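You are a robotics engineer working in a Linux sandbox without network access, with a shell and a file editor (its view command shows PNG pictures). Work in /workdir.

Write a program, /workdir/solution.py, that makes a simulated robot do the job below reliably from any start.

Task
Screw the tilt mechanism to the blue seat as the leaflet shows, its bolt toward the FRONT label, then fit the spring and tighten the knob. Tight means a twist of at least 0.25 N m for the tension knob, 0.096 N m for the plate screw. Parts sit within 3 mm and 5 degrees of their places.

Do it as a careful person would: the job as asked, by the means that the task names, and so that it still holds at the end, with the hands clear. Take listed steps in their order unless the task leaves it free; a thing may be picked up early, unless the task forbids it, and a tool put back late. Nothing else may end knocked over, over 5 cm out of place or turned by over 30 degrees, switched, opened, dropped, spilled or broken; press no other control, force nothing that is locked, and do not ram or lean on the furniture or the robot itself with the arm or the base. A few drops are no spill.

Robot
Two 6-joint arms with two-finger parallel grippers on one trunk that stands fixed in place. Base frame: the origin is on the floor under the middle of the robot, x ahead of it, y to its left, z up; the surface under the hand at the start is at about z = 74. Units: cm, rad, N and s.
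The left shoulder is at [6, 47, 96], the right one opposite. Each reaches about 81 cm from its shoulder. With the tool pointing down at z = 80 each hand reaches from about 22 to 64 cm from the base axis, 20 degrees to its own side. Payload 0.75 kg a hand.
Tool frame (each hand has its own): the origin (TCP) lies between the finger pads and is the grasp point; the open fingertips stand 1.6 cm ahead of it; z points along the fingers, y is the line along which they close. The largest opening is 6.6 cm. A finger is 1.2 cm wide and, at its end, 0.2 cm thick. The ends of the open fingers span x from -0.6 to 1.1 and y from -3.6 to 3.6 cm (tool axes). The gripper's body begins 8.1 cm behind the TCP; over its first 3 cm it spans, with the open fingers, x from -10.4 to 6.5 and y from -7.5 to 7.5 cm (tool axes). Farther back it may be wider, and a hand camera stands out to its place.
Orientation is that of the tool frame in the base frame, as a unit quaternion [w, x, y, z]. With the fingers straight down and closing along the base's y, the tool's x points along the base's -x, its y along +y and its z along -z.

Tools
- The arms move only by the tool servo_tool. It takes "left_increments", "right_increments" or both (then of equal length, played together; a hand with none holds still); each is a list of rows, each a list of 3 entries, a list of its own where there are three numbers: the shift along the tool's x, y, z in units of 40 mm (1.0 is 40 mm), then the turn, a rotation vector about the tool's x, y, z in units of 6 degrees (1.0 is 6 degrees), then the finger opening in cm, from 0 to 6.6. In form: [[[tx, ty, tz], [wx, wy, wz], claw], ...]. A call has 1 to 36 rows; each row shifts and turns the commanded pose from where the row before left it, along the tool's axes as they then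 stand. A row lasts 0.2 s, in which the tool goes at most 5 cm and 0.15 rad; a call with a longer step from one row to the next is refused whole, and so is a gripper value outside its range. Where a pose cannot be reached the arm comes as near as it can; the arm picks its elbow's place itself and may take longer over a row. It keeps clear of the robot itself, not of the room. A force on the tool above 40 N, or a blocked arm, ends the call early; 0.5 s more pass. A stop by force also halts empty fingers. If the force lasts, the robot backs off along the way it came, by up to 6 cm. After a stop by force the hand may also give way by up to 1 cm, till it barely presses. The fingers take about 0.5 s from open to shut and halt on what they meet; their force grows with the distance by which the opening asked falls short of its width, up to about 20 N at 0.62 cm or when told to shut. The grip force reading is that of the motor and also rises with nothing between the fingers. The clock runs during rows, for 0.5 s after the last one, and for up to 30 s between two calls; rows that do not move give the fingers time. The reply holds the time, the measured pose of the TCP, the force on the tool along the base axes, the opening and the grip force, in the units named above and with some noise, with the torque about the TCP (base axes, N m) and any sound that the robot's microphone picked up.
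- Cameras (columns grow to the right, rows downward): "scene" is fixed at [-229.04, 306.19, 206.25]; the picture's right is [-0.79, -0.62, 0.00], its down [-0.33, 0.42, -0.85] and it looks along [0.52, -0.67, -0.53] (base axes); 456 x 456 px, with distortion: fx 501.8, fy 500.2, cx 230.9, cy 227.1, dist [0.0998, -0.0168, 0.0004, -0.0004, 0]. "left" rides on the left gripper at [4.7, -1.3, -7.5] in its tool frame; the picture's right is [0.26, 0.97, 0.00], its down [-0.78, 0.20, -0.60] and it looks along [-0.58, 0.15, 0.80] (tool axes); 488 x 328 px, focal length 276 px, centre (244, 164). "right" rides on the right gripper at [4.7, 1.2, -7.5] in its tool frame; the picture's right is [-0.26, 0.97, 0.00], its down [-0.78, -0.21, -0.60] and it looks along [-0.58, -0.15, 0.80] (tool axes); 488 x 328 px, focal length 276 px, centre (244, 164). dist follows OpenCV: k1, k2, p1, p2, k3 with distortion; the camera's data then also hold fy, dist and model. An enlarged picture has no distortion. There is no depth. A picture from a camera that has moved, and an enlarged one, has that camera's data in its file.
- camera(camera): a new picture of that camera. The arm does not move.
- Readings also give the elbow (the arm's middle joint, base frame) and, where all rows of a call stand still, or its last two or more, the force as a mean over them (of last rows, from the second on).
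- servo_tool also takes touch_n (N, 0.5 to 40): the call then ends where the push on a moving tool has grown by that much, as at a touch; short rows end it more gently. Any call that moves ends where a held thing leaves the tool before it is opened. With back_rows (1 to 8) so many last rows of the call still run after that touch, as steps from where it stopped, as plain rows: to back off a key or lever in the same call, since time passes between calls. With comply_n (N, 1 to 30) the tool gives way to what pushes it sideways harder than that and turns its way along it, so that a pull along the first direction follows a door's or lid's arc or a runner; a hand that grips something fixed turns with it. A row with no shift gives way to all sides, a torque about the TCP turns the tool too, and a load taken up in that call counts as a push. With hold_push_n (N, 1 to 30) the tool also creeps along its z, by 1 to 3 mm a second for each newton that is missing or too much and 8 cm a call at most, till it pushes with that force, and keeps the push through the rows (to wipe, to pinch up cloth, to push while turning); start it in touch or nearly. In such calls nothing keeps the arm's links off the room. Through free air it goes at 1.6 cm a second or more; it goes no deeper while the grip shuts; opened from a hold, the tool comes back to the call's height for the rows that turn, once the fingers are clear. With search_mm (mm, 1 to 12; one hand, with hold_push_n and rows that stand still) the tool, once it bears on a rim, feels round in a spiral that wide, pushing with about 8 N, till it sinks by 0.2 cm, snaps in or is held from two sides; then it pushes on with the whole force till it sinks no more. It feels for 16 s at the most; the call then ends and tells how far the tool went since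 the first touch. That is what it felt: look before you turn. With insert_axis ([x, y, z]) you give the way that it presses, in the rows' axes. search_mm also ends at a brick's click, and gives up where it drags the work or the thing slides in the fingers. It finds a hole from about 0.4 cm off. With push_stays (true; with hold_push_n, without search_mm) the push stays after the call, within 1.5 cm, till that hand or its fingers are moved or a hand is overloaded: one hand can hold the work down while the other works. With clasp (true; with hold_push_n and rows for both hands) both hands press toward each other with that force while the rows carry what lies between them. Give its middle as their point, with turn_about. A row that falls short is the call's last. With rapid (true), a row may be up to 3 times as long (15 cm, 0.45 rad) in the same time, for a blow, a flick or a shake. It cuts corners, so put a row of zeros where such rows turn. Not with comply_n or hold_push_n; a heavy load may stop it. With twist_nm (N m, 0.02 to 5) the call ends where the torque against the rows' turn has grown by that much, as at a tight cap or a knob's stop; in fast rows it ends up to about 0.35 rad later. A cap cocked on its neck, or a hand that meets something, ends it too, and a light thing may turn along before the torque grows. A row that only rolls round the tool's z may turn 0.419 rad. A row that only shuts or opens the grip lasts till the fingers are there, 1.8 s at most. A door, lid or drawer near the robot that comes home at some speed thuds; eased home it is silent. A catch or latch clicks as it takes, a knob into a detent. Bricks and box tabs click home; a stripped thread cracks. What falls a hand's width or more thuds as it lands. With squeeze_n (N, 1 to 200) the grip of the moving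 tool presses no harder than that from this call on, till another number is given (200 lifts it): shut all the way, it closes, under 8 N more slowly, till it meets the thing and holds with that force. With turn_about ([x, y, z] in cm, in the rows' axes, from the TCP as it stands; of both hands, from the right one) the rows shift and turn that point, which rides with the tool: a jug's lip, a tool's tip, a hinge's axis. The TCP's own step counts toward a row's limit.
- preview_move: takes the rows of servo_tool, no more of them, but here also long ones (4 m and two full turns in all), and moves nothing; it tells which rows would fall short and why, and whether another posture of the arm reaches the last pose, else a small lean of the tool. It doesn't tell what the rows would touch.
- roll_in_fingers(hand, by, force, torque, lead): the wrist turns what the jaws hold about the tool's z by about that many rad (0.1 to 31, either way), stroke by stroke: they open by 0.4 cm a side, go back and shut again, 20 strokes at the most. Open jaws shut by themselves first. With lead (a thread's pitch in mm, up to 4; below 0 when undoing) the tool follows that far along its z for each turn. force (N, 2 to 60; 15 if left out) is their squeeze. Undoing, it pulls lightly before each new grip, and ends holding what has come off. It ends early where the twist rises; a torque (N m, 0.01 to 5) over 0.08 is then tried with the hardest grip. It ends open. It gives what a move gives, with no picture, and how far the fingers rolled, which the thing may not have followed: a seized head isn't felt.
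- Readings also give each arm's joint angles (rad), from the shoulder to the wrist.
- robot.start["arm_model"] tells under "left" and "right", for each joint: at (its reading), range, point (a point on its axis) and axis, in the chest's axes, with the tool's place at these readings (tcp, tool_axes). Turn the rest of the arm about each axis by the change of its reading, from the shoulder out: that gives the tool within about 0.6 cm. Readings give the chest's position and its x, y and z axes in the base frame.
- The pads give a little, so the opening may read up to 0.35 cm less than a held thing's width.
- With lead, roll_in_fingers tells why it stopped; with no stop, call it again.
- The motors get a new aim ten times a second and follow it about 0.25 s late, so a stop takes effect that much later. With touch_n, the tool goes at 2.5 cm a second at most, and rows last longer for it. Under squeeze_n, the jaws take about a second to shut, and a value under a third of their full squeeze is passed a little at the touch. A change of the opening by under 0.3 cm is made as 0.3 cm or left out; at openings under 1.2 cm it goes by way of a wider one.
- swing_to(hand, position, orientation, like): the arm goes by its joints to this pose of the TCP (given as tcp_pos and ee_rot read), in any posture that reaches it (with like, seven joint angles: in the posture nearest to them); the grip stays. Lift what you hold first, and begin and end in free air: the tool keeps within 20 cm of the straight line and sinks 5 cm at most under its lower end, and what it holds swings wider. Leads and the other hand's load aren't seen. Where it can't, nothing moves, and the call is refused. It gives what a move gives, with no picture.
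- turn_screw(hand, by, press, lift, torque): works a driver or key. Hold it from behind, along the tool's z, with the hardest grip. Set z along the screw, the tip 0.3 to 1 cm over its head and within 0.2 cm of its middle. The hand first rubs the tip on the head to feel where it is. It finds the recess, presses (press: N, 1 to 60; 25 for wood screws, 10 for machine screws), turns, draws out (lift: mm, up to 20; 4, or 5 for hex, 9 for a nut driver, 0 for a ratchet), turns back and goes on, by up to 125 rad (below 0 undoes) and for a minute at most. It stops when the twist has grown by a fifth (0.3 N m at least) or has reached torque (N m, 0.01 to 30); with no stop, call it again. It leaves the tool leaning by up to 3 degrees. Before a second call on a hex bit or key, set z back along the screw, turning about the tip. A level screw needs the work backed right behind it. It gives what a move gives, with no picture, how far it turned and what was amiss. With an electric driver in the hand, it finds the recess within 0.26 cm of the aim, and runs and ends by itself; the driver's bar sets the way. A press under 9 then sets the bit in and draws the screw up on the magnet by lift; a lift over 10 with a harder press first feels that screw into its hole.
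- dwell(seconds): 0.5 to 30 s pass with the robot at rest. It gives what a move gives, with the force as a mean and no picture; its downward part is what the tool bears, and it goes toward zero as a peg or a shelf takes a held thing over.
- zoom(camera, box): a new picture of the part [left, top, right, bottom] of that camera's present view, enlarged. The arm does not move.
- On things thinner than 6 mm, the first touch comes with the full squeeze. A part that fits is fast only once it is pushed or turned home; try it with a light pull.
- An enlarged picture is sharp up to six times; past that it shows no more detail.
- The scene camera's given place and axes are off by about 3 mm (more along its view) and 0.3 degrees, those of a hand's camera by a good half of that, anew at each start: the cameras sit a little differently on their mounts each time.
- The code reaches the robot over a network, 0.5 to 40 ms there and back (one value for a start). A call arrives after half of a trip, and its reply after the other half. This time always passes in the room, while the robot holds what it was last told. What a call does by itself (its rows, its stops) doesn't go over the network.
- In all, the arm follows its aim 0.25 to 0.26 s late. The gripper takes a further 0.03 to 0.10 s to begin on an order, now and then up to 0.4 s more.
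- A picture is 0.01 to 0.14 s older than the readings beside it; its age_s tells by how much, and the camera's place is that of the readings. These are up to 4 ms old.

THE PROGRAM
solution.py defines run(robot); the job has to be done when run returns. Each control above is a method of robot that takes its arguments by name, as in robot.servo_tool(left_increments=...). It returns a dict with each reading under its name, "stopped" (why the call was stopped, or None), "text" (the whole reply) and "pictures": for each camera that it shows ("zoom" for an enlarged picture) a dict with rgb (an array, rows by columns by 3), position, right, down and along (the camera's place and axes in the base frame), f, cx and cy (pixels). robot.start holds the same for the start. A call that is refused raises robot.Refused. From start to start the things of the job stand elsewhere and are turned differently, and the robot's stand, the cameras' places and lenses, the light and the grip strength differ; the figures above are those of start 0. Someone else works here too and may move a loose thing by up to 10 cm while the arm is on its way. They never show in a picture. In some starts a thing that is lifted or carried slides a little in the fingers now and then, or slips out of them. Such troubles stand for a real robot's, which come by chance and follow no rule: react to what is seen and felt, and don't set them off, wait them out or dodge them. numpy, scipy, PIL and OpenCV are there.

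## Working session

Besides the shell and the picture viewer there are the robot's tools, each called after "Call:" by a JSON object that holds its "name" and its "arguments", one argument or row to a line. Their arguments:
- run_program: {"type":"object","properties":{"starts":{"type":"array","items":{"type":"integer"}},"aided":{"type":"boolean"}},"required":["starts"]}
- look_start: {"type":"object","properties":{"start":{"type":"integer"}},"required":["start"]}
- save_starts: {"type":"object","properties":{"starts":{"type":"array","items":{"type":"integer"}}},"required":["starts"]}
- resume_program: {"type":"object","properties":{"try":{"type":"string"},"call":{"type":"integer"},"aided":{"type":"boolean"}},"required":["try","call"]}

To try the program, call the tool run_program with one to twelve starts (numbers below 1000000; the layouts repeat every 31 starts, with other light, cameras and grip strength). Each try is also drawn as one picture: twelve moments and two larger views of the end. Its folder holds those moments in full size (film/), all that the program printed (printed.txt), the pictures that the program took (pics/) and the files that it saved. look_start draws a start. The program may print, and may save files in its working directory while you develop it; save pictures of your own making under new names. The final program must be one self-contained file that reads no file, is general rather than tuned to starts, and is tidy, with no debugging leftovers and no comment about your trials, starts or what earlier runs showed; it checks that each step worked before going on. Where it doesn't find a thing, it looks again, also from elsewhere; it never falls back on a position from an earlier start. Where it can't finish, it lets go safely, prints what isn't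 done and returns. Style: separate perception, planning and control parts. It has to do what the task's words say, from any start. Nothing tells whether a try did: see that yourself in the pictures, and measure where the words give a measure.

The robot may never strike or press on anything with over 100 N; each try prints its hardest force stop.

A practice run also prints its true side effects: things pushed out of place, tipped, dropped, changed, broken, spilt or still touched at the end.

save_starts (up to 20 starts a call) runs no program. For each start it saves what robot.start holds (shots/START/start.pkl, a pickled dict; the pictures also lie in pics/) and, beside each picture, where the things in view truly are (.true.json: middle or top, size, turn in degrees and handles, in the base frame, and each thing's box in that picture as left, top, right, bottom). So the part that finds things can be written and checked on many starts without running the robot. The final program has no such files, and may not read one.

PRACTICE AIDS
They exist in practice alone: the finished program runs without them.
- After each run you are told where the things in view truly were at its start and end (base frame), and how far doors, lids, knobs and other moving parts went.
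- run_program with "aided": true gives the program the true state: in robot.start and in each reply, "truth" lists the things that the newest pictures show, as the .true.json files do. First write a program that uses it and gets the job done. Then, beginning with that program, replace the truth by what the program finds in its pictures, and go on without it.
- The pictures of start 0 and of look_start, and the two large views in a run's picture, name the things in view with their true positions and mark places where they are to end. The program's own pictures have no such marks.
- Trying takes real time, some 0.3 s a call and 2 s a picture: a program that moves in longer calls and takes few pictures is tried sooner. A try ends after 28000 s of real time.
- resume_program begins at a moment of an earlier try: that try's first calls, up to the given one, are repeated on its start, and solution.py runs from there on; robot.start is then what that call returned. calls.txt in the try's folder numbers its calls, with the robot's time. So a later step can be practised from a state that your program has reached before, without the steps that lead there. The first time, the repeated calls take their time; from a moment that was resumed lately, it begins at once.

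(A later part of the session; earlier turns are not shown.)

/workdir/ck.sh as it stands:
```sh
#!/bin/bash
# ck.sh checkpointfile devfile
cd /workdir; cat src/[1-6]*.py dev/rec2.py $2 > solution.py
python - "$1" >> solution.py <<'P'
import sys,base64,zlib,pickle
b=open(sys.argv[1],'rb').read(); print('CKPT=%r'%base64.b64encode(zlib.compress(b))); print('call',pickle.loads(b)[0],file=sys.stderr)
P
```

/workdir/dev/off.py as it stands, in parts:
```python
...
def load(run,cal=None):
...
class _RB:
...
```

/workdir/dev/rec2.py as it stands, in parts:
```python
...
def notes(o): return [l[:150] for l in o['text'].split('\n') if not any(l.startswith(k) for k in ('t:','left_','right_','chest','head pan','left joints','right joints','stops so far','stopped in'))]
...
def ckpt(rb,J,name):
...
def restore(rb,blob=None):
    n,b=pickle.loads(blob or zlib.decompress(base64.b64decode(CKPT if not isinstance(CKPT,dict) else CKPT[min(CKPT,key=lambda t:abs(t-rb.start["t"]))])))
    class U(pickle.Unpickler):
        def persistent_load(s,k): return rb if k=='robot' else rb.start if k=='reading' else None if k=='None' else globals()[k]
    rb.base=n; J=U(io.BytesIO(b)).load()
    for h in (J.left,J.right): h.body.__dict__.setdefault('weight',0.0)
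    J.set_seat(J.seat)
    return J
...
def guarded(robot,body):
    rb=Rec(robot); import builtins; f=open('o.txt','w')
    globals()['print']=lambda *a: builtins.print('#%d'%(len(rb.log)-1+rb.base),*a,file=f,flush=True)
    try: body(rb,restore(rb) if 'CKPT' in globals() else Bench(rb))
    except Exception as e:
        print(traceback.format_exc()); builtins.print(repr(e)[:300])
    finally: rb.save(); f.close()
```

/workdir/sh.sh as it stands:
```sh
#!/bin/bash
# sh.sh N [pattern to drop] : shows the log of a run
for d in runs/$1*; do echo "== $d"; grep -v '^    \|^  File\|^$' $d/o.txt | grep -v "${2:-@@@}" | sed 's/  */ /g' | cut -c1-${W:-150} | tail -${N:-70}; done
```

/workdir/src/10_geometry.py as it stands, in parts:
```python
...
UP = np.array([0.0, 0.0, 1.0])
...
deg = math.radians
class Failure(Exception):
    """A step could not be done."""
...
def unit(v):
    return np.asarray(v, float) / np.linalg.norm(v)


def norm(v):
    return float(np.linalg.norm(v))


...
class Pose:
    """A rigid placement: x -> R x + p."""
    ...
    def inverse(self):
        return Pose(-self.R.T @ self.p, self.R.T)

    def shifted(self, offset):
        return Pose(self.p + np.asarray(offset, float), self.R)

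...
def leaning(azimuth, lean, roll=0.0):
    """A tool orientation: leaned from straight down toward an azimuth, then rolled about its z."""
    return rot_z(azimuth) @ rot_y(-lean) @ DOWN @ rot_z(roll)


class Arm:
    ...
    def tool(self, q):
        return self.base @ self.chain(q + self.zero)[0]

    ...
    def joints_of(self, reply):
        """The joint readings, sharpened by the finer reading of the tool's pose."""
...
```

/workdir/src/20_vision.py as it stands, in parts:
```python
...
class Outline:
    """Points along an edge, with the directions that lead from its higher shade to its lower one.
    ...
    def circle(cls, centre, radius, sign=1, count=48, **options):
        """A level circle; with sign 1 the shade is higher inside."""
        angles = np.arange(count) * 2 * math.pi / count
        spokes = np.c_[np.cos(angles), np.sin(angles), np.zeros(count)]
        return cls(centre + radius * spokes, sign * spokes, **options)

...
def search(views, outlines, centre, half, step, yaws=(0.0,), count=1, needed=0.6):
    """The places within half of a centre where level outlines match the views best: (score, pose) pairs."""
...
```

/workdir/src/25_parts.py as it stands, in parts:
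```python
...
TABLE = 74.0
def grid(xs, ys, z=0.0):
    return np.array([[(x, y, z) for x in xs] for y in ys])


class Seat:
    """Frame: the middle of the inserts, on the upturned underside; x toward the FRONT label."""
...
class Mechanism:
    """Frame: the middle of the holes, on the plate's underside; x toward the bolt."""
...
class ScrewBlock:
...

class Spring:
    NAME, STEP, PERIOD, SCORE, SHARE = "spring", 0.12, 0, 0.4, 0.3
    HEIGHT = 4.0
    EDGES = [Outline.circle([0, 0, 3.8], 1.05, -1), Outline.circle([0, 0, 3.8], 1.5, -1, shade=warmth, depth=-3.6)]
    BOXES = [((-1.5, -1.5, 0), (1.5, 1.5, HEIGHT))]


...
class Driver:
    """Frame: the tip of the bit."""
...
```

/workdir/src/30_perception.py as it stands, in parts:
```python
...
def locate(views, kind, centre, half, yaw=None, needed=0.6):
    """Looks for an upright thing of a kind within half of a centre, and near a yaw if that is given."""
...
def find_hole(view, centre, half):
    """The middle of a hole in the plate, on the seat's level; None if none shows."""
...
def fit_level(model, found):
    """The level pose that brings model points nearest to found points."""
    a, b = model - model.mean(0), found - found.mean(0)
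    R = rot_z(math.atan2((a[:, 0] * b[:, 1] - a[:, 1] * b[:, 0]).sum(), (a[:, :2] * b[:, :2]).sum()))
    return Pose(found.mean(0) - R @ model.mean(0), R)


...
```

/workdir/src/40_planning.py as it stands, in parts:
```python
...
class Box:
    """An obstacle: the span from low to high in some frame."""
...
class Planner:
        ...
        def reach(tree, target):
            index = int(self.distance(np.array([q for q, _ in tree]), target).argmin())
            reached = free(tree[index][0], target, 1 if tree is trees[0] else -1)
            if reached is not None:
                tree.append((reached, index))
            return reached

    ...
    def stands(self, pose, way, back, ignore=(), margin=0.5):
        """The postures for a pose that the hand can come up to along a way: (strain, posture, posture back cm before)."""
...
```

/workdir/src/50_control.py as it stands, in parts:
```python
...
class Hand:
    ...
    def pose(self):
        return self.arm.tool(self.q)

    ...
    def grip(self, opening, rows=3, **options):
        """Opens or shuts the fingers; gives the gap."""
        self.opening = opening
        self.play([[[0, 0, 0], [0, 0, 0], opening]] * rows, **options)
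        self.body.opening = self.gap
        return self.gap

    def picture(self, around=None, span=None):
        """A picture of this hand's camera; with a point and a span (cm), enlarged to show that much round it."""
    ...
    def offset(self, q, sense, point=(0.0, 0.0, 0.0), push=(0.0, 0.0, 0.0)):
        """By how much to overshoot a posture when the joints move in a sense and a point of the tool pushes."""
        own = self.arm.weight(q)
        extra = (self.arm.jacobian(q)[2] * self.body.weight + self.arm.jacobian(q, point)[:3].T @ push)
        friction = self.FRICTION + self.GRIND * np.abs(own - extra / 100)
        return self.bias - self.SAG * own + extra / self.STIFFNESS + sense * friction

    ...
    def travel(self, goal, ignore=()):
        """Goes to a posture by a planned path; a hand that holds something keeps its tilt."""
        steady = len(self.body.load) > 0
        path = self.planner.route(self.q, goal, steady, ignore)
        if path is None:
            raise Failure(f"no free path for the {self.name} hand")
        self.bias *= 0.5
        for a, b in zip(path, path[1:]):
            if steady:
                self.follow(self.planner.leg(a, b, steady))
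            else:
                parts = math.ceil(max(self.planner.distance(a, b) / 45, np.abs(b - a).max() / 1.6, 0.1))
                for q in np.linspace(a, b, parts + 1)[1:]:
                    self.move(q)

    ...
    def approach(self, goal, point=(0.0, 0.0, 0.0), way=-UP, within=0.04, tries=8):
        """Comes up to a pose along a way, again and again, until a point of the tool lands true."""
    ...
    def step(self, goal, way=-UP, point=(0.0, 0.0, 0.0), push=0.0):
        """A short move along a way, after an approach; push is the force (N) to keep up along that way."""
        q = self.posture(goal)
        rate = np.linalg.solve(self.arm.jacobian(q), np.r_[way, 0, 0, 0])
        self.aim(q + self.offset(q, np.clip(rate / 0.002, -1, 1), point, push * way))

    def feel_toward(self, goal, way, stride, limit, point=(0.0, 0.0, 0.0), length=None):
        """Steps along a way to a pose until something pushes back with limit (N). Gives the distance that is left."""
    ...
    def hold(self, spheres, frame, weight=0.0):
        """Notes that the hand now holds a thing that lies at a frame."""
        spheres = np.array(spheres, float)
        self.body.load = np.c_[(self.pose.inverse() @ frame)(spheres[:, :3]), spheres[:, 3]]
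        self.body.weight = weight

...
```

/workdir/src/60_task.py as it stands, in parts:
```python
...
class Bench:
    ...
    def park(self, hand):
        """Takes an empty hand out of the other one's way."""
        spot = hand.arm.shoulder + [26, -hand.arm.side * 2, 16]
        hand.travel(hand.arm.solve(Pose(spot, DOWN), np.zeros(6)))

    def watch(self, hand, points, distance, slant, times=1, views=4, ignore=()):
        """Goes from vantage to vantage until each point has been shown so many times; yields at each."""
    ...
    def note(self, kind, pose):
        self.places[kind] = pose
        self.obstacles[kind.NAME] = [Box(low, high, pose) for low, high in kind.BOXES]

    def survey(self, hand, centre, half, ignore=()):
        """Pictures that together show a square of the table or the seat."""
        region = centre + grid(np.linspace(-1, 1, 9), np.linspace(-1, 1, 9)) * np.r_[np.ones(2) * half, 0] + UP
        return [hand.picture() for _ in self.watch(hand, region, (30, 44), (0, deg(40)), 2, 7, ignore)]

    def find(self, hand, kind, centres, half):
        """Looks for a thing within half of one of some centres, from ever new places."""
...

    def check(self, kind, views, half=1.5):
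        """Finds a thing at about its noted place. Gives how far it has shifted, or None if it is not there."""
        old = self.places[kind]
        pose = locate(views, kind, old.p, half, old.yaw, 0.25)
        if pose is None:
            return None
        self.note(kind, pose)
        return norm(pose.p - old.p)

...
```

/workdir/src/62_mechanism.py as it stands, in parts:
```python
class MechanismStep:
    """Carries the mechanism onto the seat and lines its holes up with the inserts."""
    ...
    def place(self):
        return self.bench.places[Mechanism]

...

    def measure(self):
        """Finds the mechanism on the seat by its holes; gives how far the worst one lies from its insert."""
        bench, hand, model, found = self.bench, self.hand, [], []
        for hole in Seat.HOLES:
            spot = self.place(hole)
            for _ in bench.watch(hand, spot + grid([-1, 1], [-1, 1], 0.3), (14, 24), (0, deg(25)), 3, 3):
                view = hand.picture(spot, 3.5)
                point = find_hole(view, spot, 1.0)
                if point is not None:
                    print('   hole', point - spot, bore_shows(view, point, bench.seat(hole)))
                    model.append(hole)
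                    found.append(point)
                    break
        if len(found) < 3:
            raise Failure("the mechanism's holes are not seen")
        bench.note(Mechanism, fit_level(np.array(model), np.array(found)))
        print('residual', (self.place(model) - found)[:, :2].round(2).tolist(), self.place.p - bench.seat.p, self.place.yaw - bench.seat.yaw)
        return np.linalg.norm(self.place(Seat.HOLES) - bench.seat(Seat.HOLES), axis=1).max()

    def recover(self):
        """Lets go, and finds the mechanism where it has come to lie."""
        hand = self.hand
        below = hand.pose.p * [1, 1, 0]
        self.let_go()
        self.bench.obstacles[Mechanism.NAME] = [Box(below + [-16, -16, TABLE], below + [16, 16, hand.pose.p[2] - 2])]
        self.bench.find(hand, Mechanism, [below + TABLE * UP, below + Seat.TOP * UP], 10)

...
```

View /workdir/m1.png

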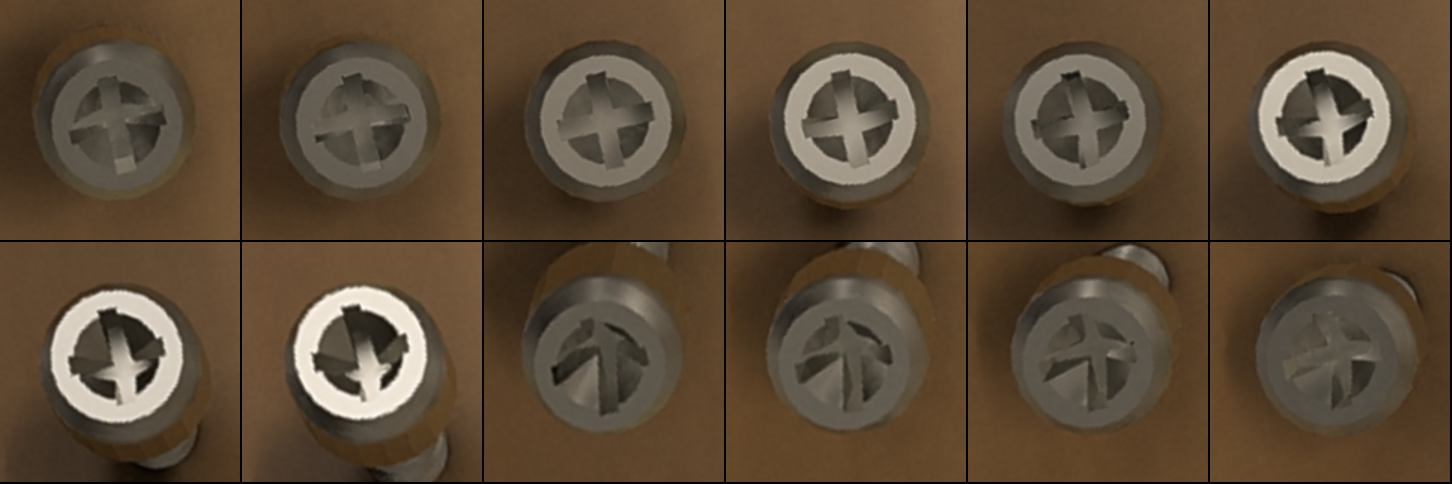

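```bash
cd /workdir; python - <<'E'
s=open('src/25_parts.py').read()
s=s.replace('''class Spring:''','''class Screw:
    """Frame: the middle of the head's top."""

    TIP = np.array([0.0, 0.0, -2.0])
    WIDTH = 1.0
    STANDING = Seat.TOP + 1.3
    CROWN = Outline.circle([0, 0, 0], 0.41, count=70)
    ON_WOOD = [Outline.circle([0, 0, -0.13], 0.525, -1, count=90, shade=redness)]
    SPHERES = [(0, 0, -0.3, 0.55), (0, 0, -1.6, 0.4)]

    @staticmethod
    def pinch(head, R):
        """The tool's pose that holds the head by the lower corner of the fingertips."""
        return Pose(head - 0.25 * UP - R @ [-0.33 * R[2, 0], 0.0, 1.3], R)


class Spring:''')
open('src/25_parts.py','w').write(s)
s=open('src/50_control.py').read()
s=s.replace('''a hand that holds something keeps its tilt."""
        steady = len(self.body.load) > 0''','''a hand that holds something heavy keeps its tilt."""
        steady = self.body.weight > 0''')
open('src/50_control.py','w').write(s)
s=open('src/60_task.py').read()
s=s.replace('''    def check(self, kind''','''    def closely(self, hand, spot, ignore=(), views=3):
        """Enlarged pictures of a spot from nearly above, each from a new place."""
        for _ in self.watch(hand, spot + grid([-1, 1], [-1, 1], 0.3), (14, 24), (0, deg(25)), views, views, ignore):
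            yield hand.picture(spot, 3.5)

    def check(self, kind''')
open('src/60_task.py','w').write(s)
E
cat > src/63_screws.py <<'E'


class ScrewStep:
    """Stands a screw in each hole. Those beyond the right hand's reach pass through a hole that both hands reach."""

    OPENING = 2.4
    STYLES = [(0, 0), (15, 0), (15, 180), (27, 0), (27, 180), (38, 0), (46, 0), (52, 0)]

    def __init__(self, bench):
        self.bench = bench

    def pinches(self, hand, head, ignore=()):
        """For each lean and roll that reaches a head: the cost, the tool's orientation and the posture over it."""
        found, opening, hand.body.opening = {}, hand.body.opening, self.OPENING
        for (lean, roll), azimuth in itertools.product(self.STYLES, range(0, 360, 15)):
            R = leaning(deg(azimuth), deg(lean), deg(roll))
            for strain, q, over in hand.planner.stands(Screw.pinch(head, R), -UP, 3.5, (*ignore, "other arm"))[:1]:
                cost = strain + (lean / 45) ** 2 + 0.1 * np.abs(q[3:]).sum()
                if cost < found.get((lean, roll), (math.inf,))[0]:
                    found[lean, roll] = cost, R, over
        hand.body.opening = opening
        return found

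    def plan(self, hand, source, target):
        """The cheapest way to bring a screw from one head's place to another: (cost, take, put), or None."""
        takes, puts = self.pinches(hand, source), self.pinches(hand, target)
        return min(((takes[style][0] + puts[style][0], takes[style][1:], puts[style][1:])
                    for style in takes if style in puts), key=lambda option: option[0], default=None)

    def take(self, hand, head, R, over):
        """Pinches a head and draws the screw up; gives its tip in the tool's frame, or None."""
        hand.grip(self.OPENING)
        hand.travel(over)
        goal = Screw.pinch(head, R)
        point = goal.inverse()(head)
        hand.approach(goal.shifted(0.9 * UP), point)
        for height in (0.45, 0.0):
            hand.step(goal.shifted(height * UP))
        print('at', hand.pose(point) - head)
        gap = hand.grip(0.0)
        print('gap', gap, hand.pose(point) - head)
        held = abs(gap - Screw.WIDTH) < 0.12
        tip = hand.pose.inverse()(head + Screw.TIP) * [1, 0, 1]
        if held:
            hand.hold(Screw.SPHERES, Pose(head))
        else:
            hand.grip(self.OPENING)
        self.rise(hand)
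        return tip if held else None

    @staticmethod
    def rise(hand):
        begin = hand.pose
        for height in (0.4, 0.9, 1.5, 3.5):
            hand.step(begin.shifted(height * UP), UP)

    def sink(self, hand, tip, R, spot):
        """Lowers the held screw's tip at a spot; gives the height at which it stops."""
        def at(z):
            return Pose(np.r_[spot[:2], z] - R @ tip, R)

        hand.approach(at(Seat.TOP + Mechanism.PLATE + 0.3), tip)
        first = hand.pose(tip) - spot
        hand.feel_toward(at(Seat.TOP - 0.6), -UP, 0.2, 4.0, tip)
        print('   sink', first, hand.pose(tip) - spot)
        return hand.pose(tip)[2]
E
cat > dev/e33.py <<'E'
def body(rb,J):
    for h in (J.left,J.right): h.command=h.q+h.offset(h.q,0)
    J.obstacles.pop('unseen on the left',0)
    if rb.start['t']>200 and MODE=='a': J.note(Mechanism,J.seat.shifted([0.2,-0.43,0])); rb.base=179
    M=MechanismStep(J); print(M.measure())
    J.park(J.left)
    h=J.right
    c=np.array([J.seat.p[0]+1,-29,TABLE])
    views=J.survey(h,c,(24,14))
    for kind in (ToolBlock,ScrewBlock,Spring,Knob): J.note(kind,locate(views,kind,c,27))
    J.obstacles[Driver.NAME]=[Box([-7,-3,0],[7,3,23],J.places[ToolBlock])]
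    del J.obstacles['unseen on the right']
    head=J.places[ScrewBlock](ScrewBlock.HEADS[0])
    for v in J.closely(h,head,[ScrewBlock.NAME]):
        s,p=search([v],Screw.ON_WOOD,head,1.0,0.02)[0]; print('head',s,p.p-head)
        if s>0.7: head=p.p; break
    S=ScrewStep(J); k=min(range(4),key=lambda k:norm(J.seat(Seat.HOLES[k])-h.arm.shoulder))
    nut=J.seat(Seat.HOLES[k]); hole=J.places[Mechanism](Seat.HOLES[k]); print('hole-nut',hole-nut)
    cost,take,put=S.plan(h,head,np.r_[nut[:2],Screw.STANDING]); print(cost,take,put)
    tip=S.take(h,head,*take); h.picture(h.pose(tip*0.7),5)
    h.travel(put[1]); ckpt(rb,J,'held')
    u=unit(hole-nut); w=np.cross(UP,u)
    for d in (0.3,0.22,0.15,0.08,0,-0.08,-0.15,-0.22,-0.3,-0.4):
        z=S.sink(h,tip,put[0],hole+d*u); print('d',d,'from hole %.2f from nut %.2f'%((h.pose(tip)-hole)@u,(h.pose(tip)-nut)@u),'z %.2f'%z)
        b=h.pose
        for up in (0.4,0.9,1.4): h.step(b.shifted(up*UP),UP)
    h.picture(h.pose(tip*0.7),5)
def run(robot): guarded(robot,body)
E
(cat dev/e33.py; echo "MODE='a'") > dev/e33a.py;  (cat dev/e33.py; echo "MODE='b'") > dev/e33b.py; ./ck.sh runs/049_start4/cal.ck dev/e33a.py; sed -n 170,181p runs/057_start4/calls.txt | tr '\n' ';'; grep checkpoint runs/054_start4/o.txt
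```

```text
170 205.8 s swing_to;171 206.9 s dwell;172 206.9 s zoom;173 208.4 s swing_to;174 209.3 s swing_to;175 210.3 s dwell;176 210.3 s zoom;177 211.7 s swing_to;178 212.7 s dwell;179 212.7 s zoom;180 214.3 s swing_to;181 215.5 s swing_to;#156 checkpoint down call 156 t 188.7 cpu 7call 104
```

Call:
{"name": "resume_program", "arguments": {
  "try": "057_start4",
  "call": 178
}}

```text
start 4: the program ran to its end; ended at 238 s after 29 calls; force stops 0; side effects: none; picture: runs/059_start4/film.png
truly, at the start (base frame, cm): blue typist seat middle [45.4, 1.0, 76.9], turned -89.0 degrees; tilt mechanism middle [43.5, 37.0, 78.9], turned -83.0 degrees; tension spring middle [40.5, -26.6, 76.0], turned -73.0 degrees; tension knob middle [39.0, -35.8, 76.4], turned -82.0 degrees; electric cross screwdriver middle [50.1, -34.8, 89.9], turned -127.0 degrees; way bar (green end pushed in: it drives in; red: o middle [49.7, -34.5, 84.8], slid to 0.5 (shut -0.5, open 0.5); cross screwdriver middle [55.2, -28.2, 84.1], turned -127.0 degrees; screw block middle [26.7, -27.7, 75.0], turned -78.0 degrees; tool block middle [52.7, -31.5, 77.5], turned -127.0 degrees
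truly, at the end (base frame, cm): blue typist seat middle [45.4, 1.0, 76.9], turned -89.0 degrees; tilt mechanism middle [49.9, 0.2, 84.7], turned -90.0 degrees; tension spring middle [40.5, -26.6, 76.0], turned -73.0 degrees; tension knob middle [39.0, -35.8, 76.4], turned -82.0 degrees; cross screwdriver middle [55.2, -28.2, 84.1], turned -127.0 degrees; electric cross screwdriver middle [50.1, -34.8, 89.9], turned -127.0 degrees; tool block middle [52.7, -31.5, 77.5], turned -127.0 degrees; screw block middle [26.7, -27.7, 75.0], turned -78.0 degrees; leaflet middle [76.6, 5.3, 87.3], turned -92.0 degrees
truly, parts that move: way bar (green end pushed in: it drives in; red: o slides from -5 (shut) to 5 (open) mm: 5 at the start, 5 to 5 on the way, 5 at the end
Failure("the mechanism's holes are not seen")
```

```bash
cd /workdir; ./sh.sh 059 "score\|bore"
```

```text
== runs/059_start4
#196 hole [-0.93 -0.45 0. ] False
#199 hole [-0.945 -0.345 0. ] False
#208 Traceback (most recent call last):
<run_path>.Failure: the mechanism's holes are not seen
#208 real 21 s, 30 calls
```

```bash
cd /workdir; python - <<'E'
s=open('src/62_mechanism.py').read()
old=s[s.index("    def measure(self):"):s.index("    def recover(self):")]
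new='''    def measure(self):
        """Finds the mechanism on the seat by its holes; gives how far the worst one lies from its insert."""
        bench = self.bench
        for half in (1.0, 0.7, 0.7):
            model, found = [], []
            for hole in Seat.HOLES:
                spot = self.place(hole)
                point = next(filter(lambda point: point is not None,
                                    (find_hole(view, spot, half) for view in bench.closely(self.hand, spot, views=2))), None)
                if point is not None:
                    model.append(hole)
                    found.append(point)
            if len(found) >= 3:
                pose = fit_level(np.array(model), np.array(found))
                print('residual', (pose(model) - found)[:, :2].round(2).tolist(), pose.p - bench.seat.p, pose.yaw - bench.seat.yaw)
                if np.abs(pose(model) - found).max() < 0.1:
                    bench.note(Mechanism, pose)
                    return np.linalg.norm(pose(Seat.HOLES) - bench.seat(Seat.HOLES), axis=1).max()
            bench.find(self.hand, Mechanism, [self.place.p], 10)
        raise Failure("the mechanism's holes are not seen")

'''
open('src/62_mechanism.py','w').write(s.replace(old,new))
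E
sed -i 's/\[0.2,-0.43,0\])); rb.base=179/[-0.7,-0.8,0])); rb.base=178/' dev/e33a.py;  ./ck.sh runs/049_start4/cal.ck dev/e33a.py
```

```text
call 104
```

Call:
{"name": "resume_program", "arguments": {
  "try": "057_start4",
  "call": 178
}}

```text
start 4: the program ran to its end; ended at 401 s after 212 calls; force stops 0; side effects: ty screw4 is still touched; picture: runs/060_start4/film.png
truly, at the start (base frame, cm): blue typist seat middle [45.4, 1.0, 76.9], turned -89.0 degrees; tilt mechanism middle [43.5, 37.0, 78.9], turned -83.0 degrees; tension spring middle [40.5, -26.6, 76.0], turned -73.0 degrees; tension knob middle [39.0, -35.8, 76.4], turned -82.0 degrees; electric cross screwdriver middle [50.1, -34.8, 89.9], turned -127.0 degrees; way bar (green end pushed in: it drives in; red: o middle [49.7, -34.5, 84.8], slid to 0.5 (shut -0.5, open 0.5); cross screwdriver middle [55.2, -28.2, 84.1], turned -127.0 degrees; screw block middle [26.7, -27.7, 75.0], turned -78.0 degrees; tool block middle [52.7, -31.5, 77.5], turned -127.0 degrees
truly, at the end (base frame, cm): blue typist seat middle [45.4, 1.0, 76.9], turned -89.0 degrees; tilt mechanism middle [49.9, 0.2, 84.7], turned -90.0 degrees; tension spring middle [40.5, -26.6, 76.0], turned -73.0 degrees; tension knob middle [39.0, -35.8, 76.4], turned -82.0 degrees; plate screw middle [25.6, -22.6, 76.2], turned -79.0 degrees; plate screw middle [26.3, -26.0, 76.2], turned -79.0 degrees; plate screw middle [26.9, -29.4, 76.2], turned -79.0 degrees; plate screw middle [37.4, -10.2, 82.4], turned -63.0 degrees; screw block middle [26.6, -27.7, 75.0], turned -79.0 degrees; cross screwdriver middle [55.2, -28.2, 84.1], turned -127.0 degrees; tool block middle [52.7, -31.5, 77.5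], turned -127.0 degrees; electric cross screwdriver middle [50.1, -34.8, 89.9], turned -127.0 degrees; leaflet middle [76.6, 5.3, 87.3], turned -92.0 degrees
truly, parts that move: way bar (green end pushed in: it drives in; red: o slides from -5 (shut) to 5 (open) mm: 5 at the start, 5 to 5 on the way, 5 at the end; electric cross screwdriver shaft turns from 0 (shut) to 360 (open) degrees: 0 at the start, 0 to 0 on the way, 0 at the end
```

```bash
cd /workdir; ./sh.sh 060 "score\|bore"; ./ck.sh runs/054_start4/down.ck dev/e33b.py
```

```text
== runs/060_start4
#191 residual [[0.01, -0.01], [-0.0, 0.0], [-0.0, 0.01], [-0.0, 0.0]] [-0.854 -0.834 0. ] -0.00715986113324063
#191 1.2848236590088948
#220 head 0.9634186029434204 [0.02 0.02 0. ]
#220 hole-nut [-0.929 -0.781 0. ]
#220 0.4597042892607641 (array([[-0.866, -0.5 , 0. ],
#226 at [-0.03 -0.026 0.025]
#227 gap 0.96 [-0.099 0.017 -0.069]
#236 checkpoint held call 236 t 276.9 cpu 9
#246 sink [ 0.023 -0.025 0.549] [-0.031 -0.095 0.246]
#246 d 0.3 from hole 0.39 from nut 1.60 z 80.05
#257 sink [0.001 0.002 0.605] [-0.029 0.007 0.247]
#257 d 0.22 from hole 0.24 from nut 1.45 z 80.05
#276 sink [-0.049 -0.003 0.56 ] [ 0.005 0.03 -0.069]
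#276 d 0.15 from hole 0.13 from nut 1.34 z 79.73
#293 sink [-0.001 0.011 0.58 ] [ 0.018 0.081 -0.061]
#293 d 0.08 from hole 0.01 from nut 1.23 z 79.74
#310 sink [-0.012 0.037 0.575] [ 0.067 0.097 -0.057]
#310 d 0 from hole -0.11 from nut 1.10 z 79.74
#327 sink [-0.007 0.008 0.615] [ 0.092 0.081 -0.06 ]
#327 d -0.08 from hole -0.20 from nut 1.01 z 79.74
#340 sink [-0.022 -0.005 0.522] [ 0.032 0.046 -0.066]
#340 d -0.15 from hole -0.20 from nut 1.01 z 79.73
#355 sink [0.016 0.019 0.601] [-0.057 0.034 -0.067]
#355 d -0.22 from hole -0.20 from nut 1.02 z 79.73
#372 sink [-0.017 -0. 0.553] [-0.047 0.039 -0.062]
#372 d -0.3 from hole -0.29 from nut 0.92 z 79.74
#385 sink [-0.021 -0.002 0.475] [0.017 0.034 0.221]
#385 d -0.4 from hole -0.43 from nut 0.78 z 80.02
#390 real 166 s, 213 callscall 156
```

Call:
{"name": "resume_program", "arguments": {
  "try": "054_start4",
  "call": 156
}}

```text
start 4: the program ran to its end; ended at 193 s after 3 calls; force stops 0; side effects: ty plate is still touched; picture: runs/061_start4/film.png
truly, at the start (base frame, cm): blue typist seat middle [45.4, 1.0, 76.9], turned -89.0 degrees; tilt mechanism middle [43.5, 37.0, 78.9], turned -83.0 degrees; tension spring middle [40.5, -26.6, 76.0], turned -73.0 degrees; tension knob middle [39.0, -35.8, 76.4], turned -82.0 degrees; electric cross screwdriver middle [50.1, -34.8, 89.9], turned -127.0 degrees; way bar (green end pushed in: it drives in; red: o middle [49.7, -34.5, 84.8], slid to 0.5 (shut -0.5, open 0.5); cross screwdriver middle [55.2, -28.2, 84.1], turned -127.0 degrees; screw block middle [26.7, -27.7, 75.0], turned -78.0 degrees; tool block middle [52.7, -31.5, 77.5], turned -127.0 degrees
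truly, at the end (base frame, cm): blue typist seat middle [45.4, 1.0, 76.9], turned -89.0 degrees; tilt mechanism middle [48.4, 12.9, 85.9], turned 41.0 degrees; tension spring middle [40.5, -26.6, 76.0], turned -73.0 degrees; tension knob middle [39.0, -35.8, 76.4], turned -82.0 degrees; leaflet middle [76.6, 5.3, 87.3], turned -92.0 degrees; electric cross screwdriver middle [50.1, -34.8, 89.9], turned -127.0 degrees; cross screwdriver middle [55.2, -28.2, 84.1], turned -127.0 degrees; tool block middle [52.7, -31.5, 77.5], turned -127.0 degrees; screw block middle [26.7, -27.7, 75.0], turned -78.0 degrees
truly, parts that move: way bar (green end pushed in: it drives in; red: o slides from -5 (shut) to 5 (open) mm: 5 at the start, 5 to 5 on the way, 5 at the end
Bumped('left hand: stopped (left hand): the arm was blocked; the commanded pose is now the measured one')
```

```bash
cd /workdir; ./sh.sh 061 "score\|bore"
```

```text
== runs/061_start4
#159 Traceback (most recent call last):
<run_path>.Bumped: left hand: stopped (left hand): the arm was blocked; the commanded pose is now the measured one
#159 real 4 s, 4 calls
```

```bash
cd /workdir; sed -i 's/    M=MechanismStep(J); print(M.measure())/    M=MechanismStep(J); M.let_go(); J.note(Mechanism,J.seat); print(M.measure())/' dev/e33b.py; ./ck.sh runs/054_start4/down.ck dev/e33b.py
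```

```text
call 156
```

Call:
{"name": "resume_program", "arguments": {
  "try": "054_start4",
  "call": 156
}}

```text
start 4: the program ran to its end; ended at 319 s after 136 calls; force stops 0; side effects: none; picture: runs/062_start4/film.png
truly, at the start (base frame, cm): blue typist seat middle [45.4, 1.0, 76.9], turned -89.0 degrees; tilt mechanism middle [43.5, 37.0, 78.9], turned -83.0 degrees; tension spring middle [40.5, -26.6, 76.0], turned -73.0 degrees; tension knob middle [39.0, -35.8, 76.4], turned -82.0 degrees; electric cross screwdriver middle [50.1, -34.8, 89.9], turned -127.0 degrees; way bar (green end pushed in: it drives in; red: o middle [49.7, -34.5, 84.8], slid to 0.5 (shut -0.5, open 0.5); cross screwdriver middle [55.2, -28.2, 84.1], turned -127.0 degrees; screw block middle [26.7, -27.7, 75.0], turned -78.0 degrees; tool block middle [52.7, -31.5, 77.5], turned -127.0 degrees
truly, at the end (base frame, cm): blue typist seat middle [45.4, 1.0, 76.9], turned -89.0 degrees; tilt mechanism middle [51.0, 1.5, 84.7], turned -89.0 degrees; tension spring middle [40.5, -26.6, 76.0], turned -73.0 degrees; tension knob middle [39.0, -35.8, 76.4], turned -82.0 degrees; plate screw middle [26.9, -29.5, 76.2], turned -79.0 degrees; plate screw middle [37.9, -9.7, 80.4], turned -46.0 degrees; screw block middle [26.6, -27.8, 75.0], turned -79.0 degrees; cross screwdriver middle [55.2, -28.2, 84.1], turned -127.0 degrees; tool block middle [52.7, -31.5, 77.5], turned -127.0 degrees; way bar (green end pushed in: it drives in; red: o middle [49.7, -34.5, 84.8], slid to 0.5 (shut -0.5, open 0.5); electric cross screwdriver middle [50.1, -34.8, 89.9], turned -127.0 degrees; leaflet middle [76.6, 5.3, 87.3], turned -92.0 degrees
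truly, parts that move: way bar (green end pushed in: it drives in; red: o slides from -5 (shut) to 5 (open) mm: 5 at the start, 5 to 5 on the way, 5 at the end; electric cross screwdriver shaft turns from 0 (shut) to 360 (open) degrees: 0 at the start, 0 to 0 on the way, 0 at the end
Dropped('right hand: stopped (right hand): the held thing left the tool; the commanded pose is now the measured one')
```

```bash
cd /workdir; ./sh.sh 062 "score\|bore"
```

```text
== runs/062_start4
#173 residual [[-0.0, -0.01], [-0.0, 0.01], [0.0, 0.01], [0.0, -0.01]] [0.247 0.386 0. ] 0.006465167088565815
#173 0.5375028482994989
#202 head 0.9648497104644775 [-0.02 0. 0. ]
#202 hole-nut [0.316 0.339 0. ]
#202 0.46235609797753563 (array([[-0.866, -0.5 , 0. ],
#210 at [0.001 0.002 0.013]
#211 gap 0.96 [-0.014 -0.018 -0.051]
#220 checkpoint held call 220 t 261.9 cpu 9
#228 sink [-0.029 -0.006 0.566] [-0.05 -0.02 0.234]
#228 d 0.3 from hole 0.25 from nut 0.71 z 80.03
#243 sink [0.007 0.023 0.597] [-0.062 -0.057 -0.069]
#243 d 0.22 from hole 0.14 from nut 0.60 z 79.73
#260 sink [-0.024 0.032 0.572] [-0.012 -0.112 -0.08 ]
#260 d 0.15 from hole 0.06 from nut 0.52 z 79.72
#271 sink [-0.016 0.01 0.584] [ 0.032 -0.067 -0.042]
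#271 d 0.08 from hole 0.05 from nut 0.52 z 79.76
#282 sink [-0.01 -0.009 0.562] [-0.008 -0.018 -0.062]
#282 d 0 from hole -0.02 from nut 0.44 z 79.74
#292 Traceback (most recent call last):
<run_path>.Dropped: right hand: stopped (right hand): the held thing left the tool; the commanded pose is now the measured one
#292 real 116 s, 137 calls
```

```bash
cd /workdir; cat > t30.py <<'E'
exec(open('dev/off.py').read())
run,hand,lo,hi=sys.argv[1],sys.argv[2],int(sys.argv[3]),int(sys.argv[4]); ck=sys.argv[5]; base=int(sys.argv[6])
L=pickle.load(open(run+'/log.pkl','rb')); J=restore(_RB(L[0][2]),open(ck,'rb').read()); A=getattr(J,hand).arm
tip=np.array(eval(sys.argv[7])) if len(sys.argv)>7 else np.zeros(3)
for i in range(lo,hi+1):
    if i-base>=len(L): break
    n,kw,o=L[i-base]
    if 'left_tcp_pos' not in o or n in('camera','zoom'): continue
    print(i,n[:5],'%.1f'%o['t'],A.tool(A.joints_of(o))(tip).round(2),o.get(hand+'_mean force',o[hand+'_force']),o[hand+'_finger_gap'],o[hand+'_gripper_force'],(o['stopped'] or '')[:60],[x for x in notes(o) if 'heard' in x] or '')
E
python t30.py runs/062_start4 right 276 292 runs/062_start4/held.ck 156 '[0,0,3.05]'; python - <<'E'
import cv2,glob
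f=sorted(glob.glob('/workdir/runs/062_start4/film.png'))[0]; im=cv2.imread(f); cv2.imwrite('/workdir/m1.png',im[600:,640:])
E
```

```text
276 swing 306.5 [38.79 -9.22 80.31] [0.7, 0.8, 0.6] 0.96 33.1  
277 swing 307.2 [38.77 -9.23 80.05] [0.2, 0.5, 0.7] 0.96 33.1  
278 dwell 308.3 [38.75 -9.26 80.02] [0.05, -0.13, 1.09] 0.96 32.7  
279 swing 309.0 [38.77 -9.22 79.94] [-0.2, 0.2, 2.4] 0.96 33.4  
280 dwell 310.0 [38.76 -9.24 79.9 ] [0.56, 0.57, 1.13] 0.96 33.0  
281 swing 310.7 [38.79 -9.23 79.69] [0.2, -0.4, 2.9] 0.96 32.8  
282 dwell 311.7 [38.79 -9.23 79.69] [0.47, 0.58, 5.44] 0.96 33.3  
283 swing 312.5 [38.77 -9.27 79.95] [0.5, 0.6, -3.4] 0.96 33.2  
284 swing 313.2 [38.8  -9.24 80.47] [1.1, 1.4, -2.6] 0.96 33.0  
285 swing 313.9 [38.78 -9.26 80.89] [0.5, 2.1, -3.2] 0.96 33.1  
286 swing 314.7 [38.54 -9.02 81.21] [0.9, 0.8, -2.1] 0.96 33.1  
287 swing 315.4 [38.91 -9.4  80.37] [0.1, 0.8, 1.0] 0.96 33.0  
288 swing 316.2 [38.43 -8.92 81.2 ] [-0.6, -0.3, -2.7] 0.96 33.2  
289 swing 317.0 [38.75 -9.32 80.33] [-0.1, 1.6, 0.9] 0.96 32.9  
290 swing 317.7 [38.44 -8.93 81.21] [0.3, 0.3, -2.6] 0.96 32.6  
291 swing 318.5 [38.81 -9.22 80.36] [0.3, 0.6, 1.0] 0.96 0.0  
292 swing 319.2 [38.76 -9.24 80.35] [0.4, 1.2, -0.1] 0.0 24.7 stopped (right hand): the held thing left the tool; the comm 
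```

View /workdir/m1.png

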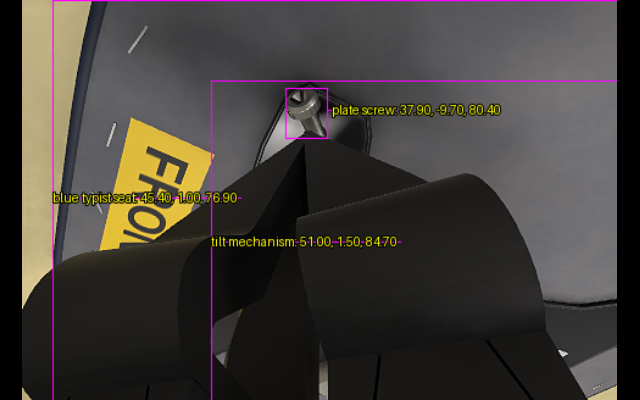

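```bash
cd /workdir; python - <<'E'
import pickle,glob,numpy as np
for r in sorted(glob.glob('runs/0*')):
    try: L=pickle.load(open(r+'/log.pkl','rb'))
    except: continue
    out=[]
    for h in ('left','right'):
        seg=None;prev=None
        for i,(n,kw,o) in enumerate(L):
            if not isinstance(o,dict) or h+'_finger_gap' not in o: continue
            g,f=o[h+'_finger_gap'],o[h+'_gripper_force']
            held=g>0.5 and f>8
            if held and seg is None: seg=[o['t'],o['t'],g,[f],0]
            elif seg is not None:
                if held: seg[1]=o['t']; seg[3].append(f)
                elif abs(g-seg[2])<0.15 and n!='roll_in_fingers': seg[4]+=1
                else:
                    out.append('%s g%.1f %.0fs f%.0f dips%d%s'%(h[0],seg[2],seg[1]-seg[0],np.median(seg[3]),seg[4]+sum(np.array(seg[3])<0.8*np.median(seg[3])),' LOST' if 'left the tool' in (o['stopped'] or '') or g<0.3 else '')); seg=None
        if seg: out.append('%s g%.1f %.0fs f%.0f dips%d end'%(h[0],seg[2],seg[1]-seg[0],np.median(seg[3]),seg[4]+sum(np.array(seg[3])<0.8*np.median(seg[3]))))
    if out: print(r[5:],'; '.join(out[:5]),len(out))
E
```

```text
012_start4 l g5.6 2s f33 dips0 LOST 1
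013_start4 l g5.6 2s f33 dips0 LOST; l g5.6 4s f33 dips0 LOST 2
014_start4 l g5.6 24s f33 dips0; l g5.6 24s f33 dips0; l g5.6 24s f33 dips0 3
014_start8 l g5.6 24s f22 dips0; l g5.6 23s f22 dips0; l g5.6 23s f22 dips0 3
015_start4 l g5.6 11s f17 dips2; l g5.6 23s f32 dips0 2
015_start8 l g5.6 13s f14 dips1; l g5.6 24s f22 dips0 2
016_start8 r g4.2 18s f22 dips0 end 1
017_start8 r g4.2 55s f22 dips0 end 1
018_start8 r g4.2 19s f22 dips0 end 1
019_start8 r g4.2 4s f22 dips0 end 1
020_start8 r g4.2 67s f22 dips0 end 1
021_start8 r g4.2 195s f22 dips0 end 1
022_start8 r g4.2 20s f22 dips0 end 1
023_start8 r g4.2 107s f22 dips0 end 1
024_start8 r g4.2 82s f22 dips0 end 1
025_start8 r g4.2 113s f22 dips0 end 1
026_start8 r g4.2 198s f22 dips0 end 1
027_start8 r g4.2 76s f22 dips0 end 1
028_start8 r g4.2 184s f22 dips0 end 1
029_start8 r g4.2 89s f22 dips0 end 1
030_start8 r g4.2 4s f22 dips0 end 1
031_start8 r g4.2 85s f22 dips0 end 1
034_start8 r g1.0 10s f22 dips0 end 1
035_start8 r g1.0 3s f22 dips1 LOST 1
036_start8 r g1.0 41s f22 dips0 end 1
037_start8 r g1.0 6s f22 dips0 1
038_start8 r g1.0 22s f22 dips0; r g4.2 19s f22 dips0 end 2
039_start8 r g4.2 68s f22 dips0 end 1
040_start8 r g4.2 11s f22 dips0 end 1
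041_start8 r g4.2 47s f22 dips0 end 1
043_start8 r g2.9 26s f22 dips0; r g5.2 10s f22 dips0 end 2
044_start8 r g5.2 23s f22 dips0 1
049_start2 l g5.6 5s f33 dips0 end 1
050_start2 l g5.6 52s f33 dips0 end 1
051_start8 l g5.6 78s f22 dips0 end 1
052_start8 l g5.6 38s f22 dips0 1
053_start1 l g5.6 41s f33 dips0 1
054_start4 l g5.6 37s f33 dips0 1
055_start8 l g5.6 1s f22 dips0 LOST 1
056_start8 l g5.6 31s f22 dips0; l g5.6 17s f22 dips0; l g5.6 17s f22 dips0 3
057_start4 l g5.6 30s f33 dips0; l g5.6 17s f33 dips0; l g5.6 17s f33 dips0; l g5.6 17s f33 dips0; l g5.6 17s f33 dips0 12
060_start4 r g1.0 132s f33 dips0 end 1
061_start4 l g5.6 4s f33 dips0 end 1
062_start4 l g5.6 0s f33 dips0; r g1.0 64s f33 dips1 LOST 2
```

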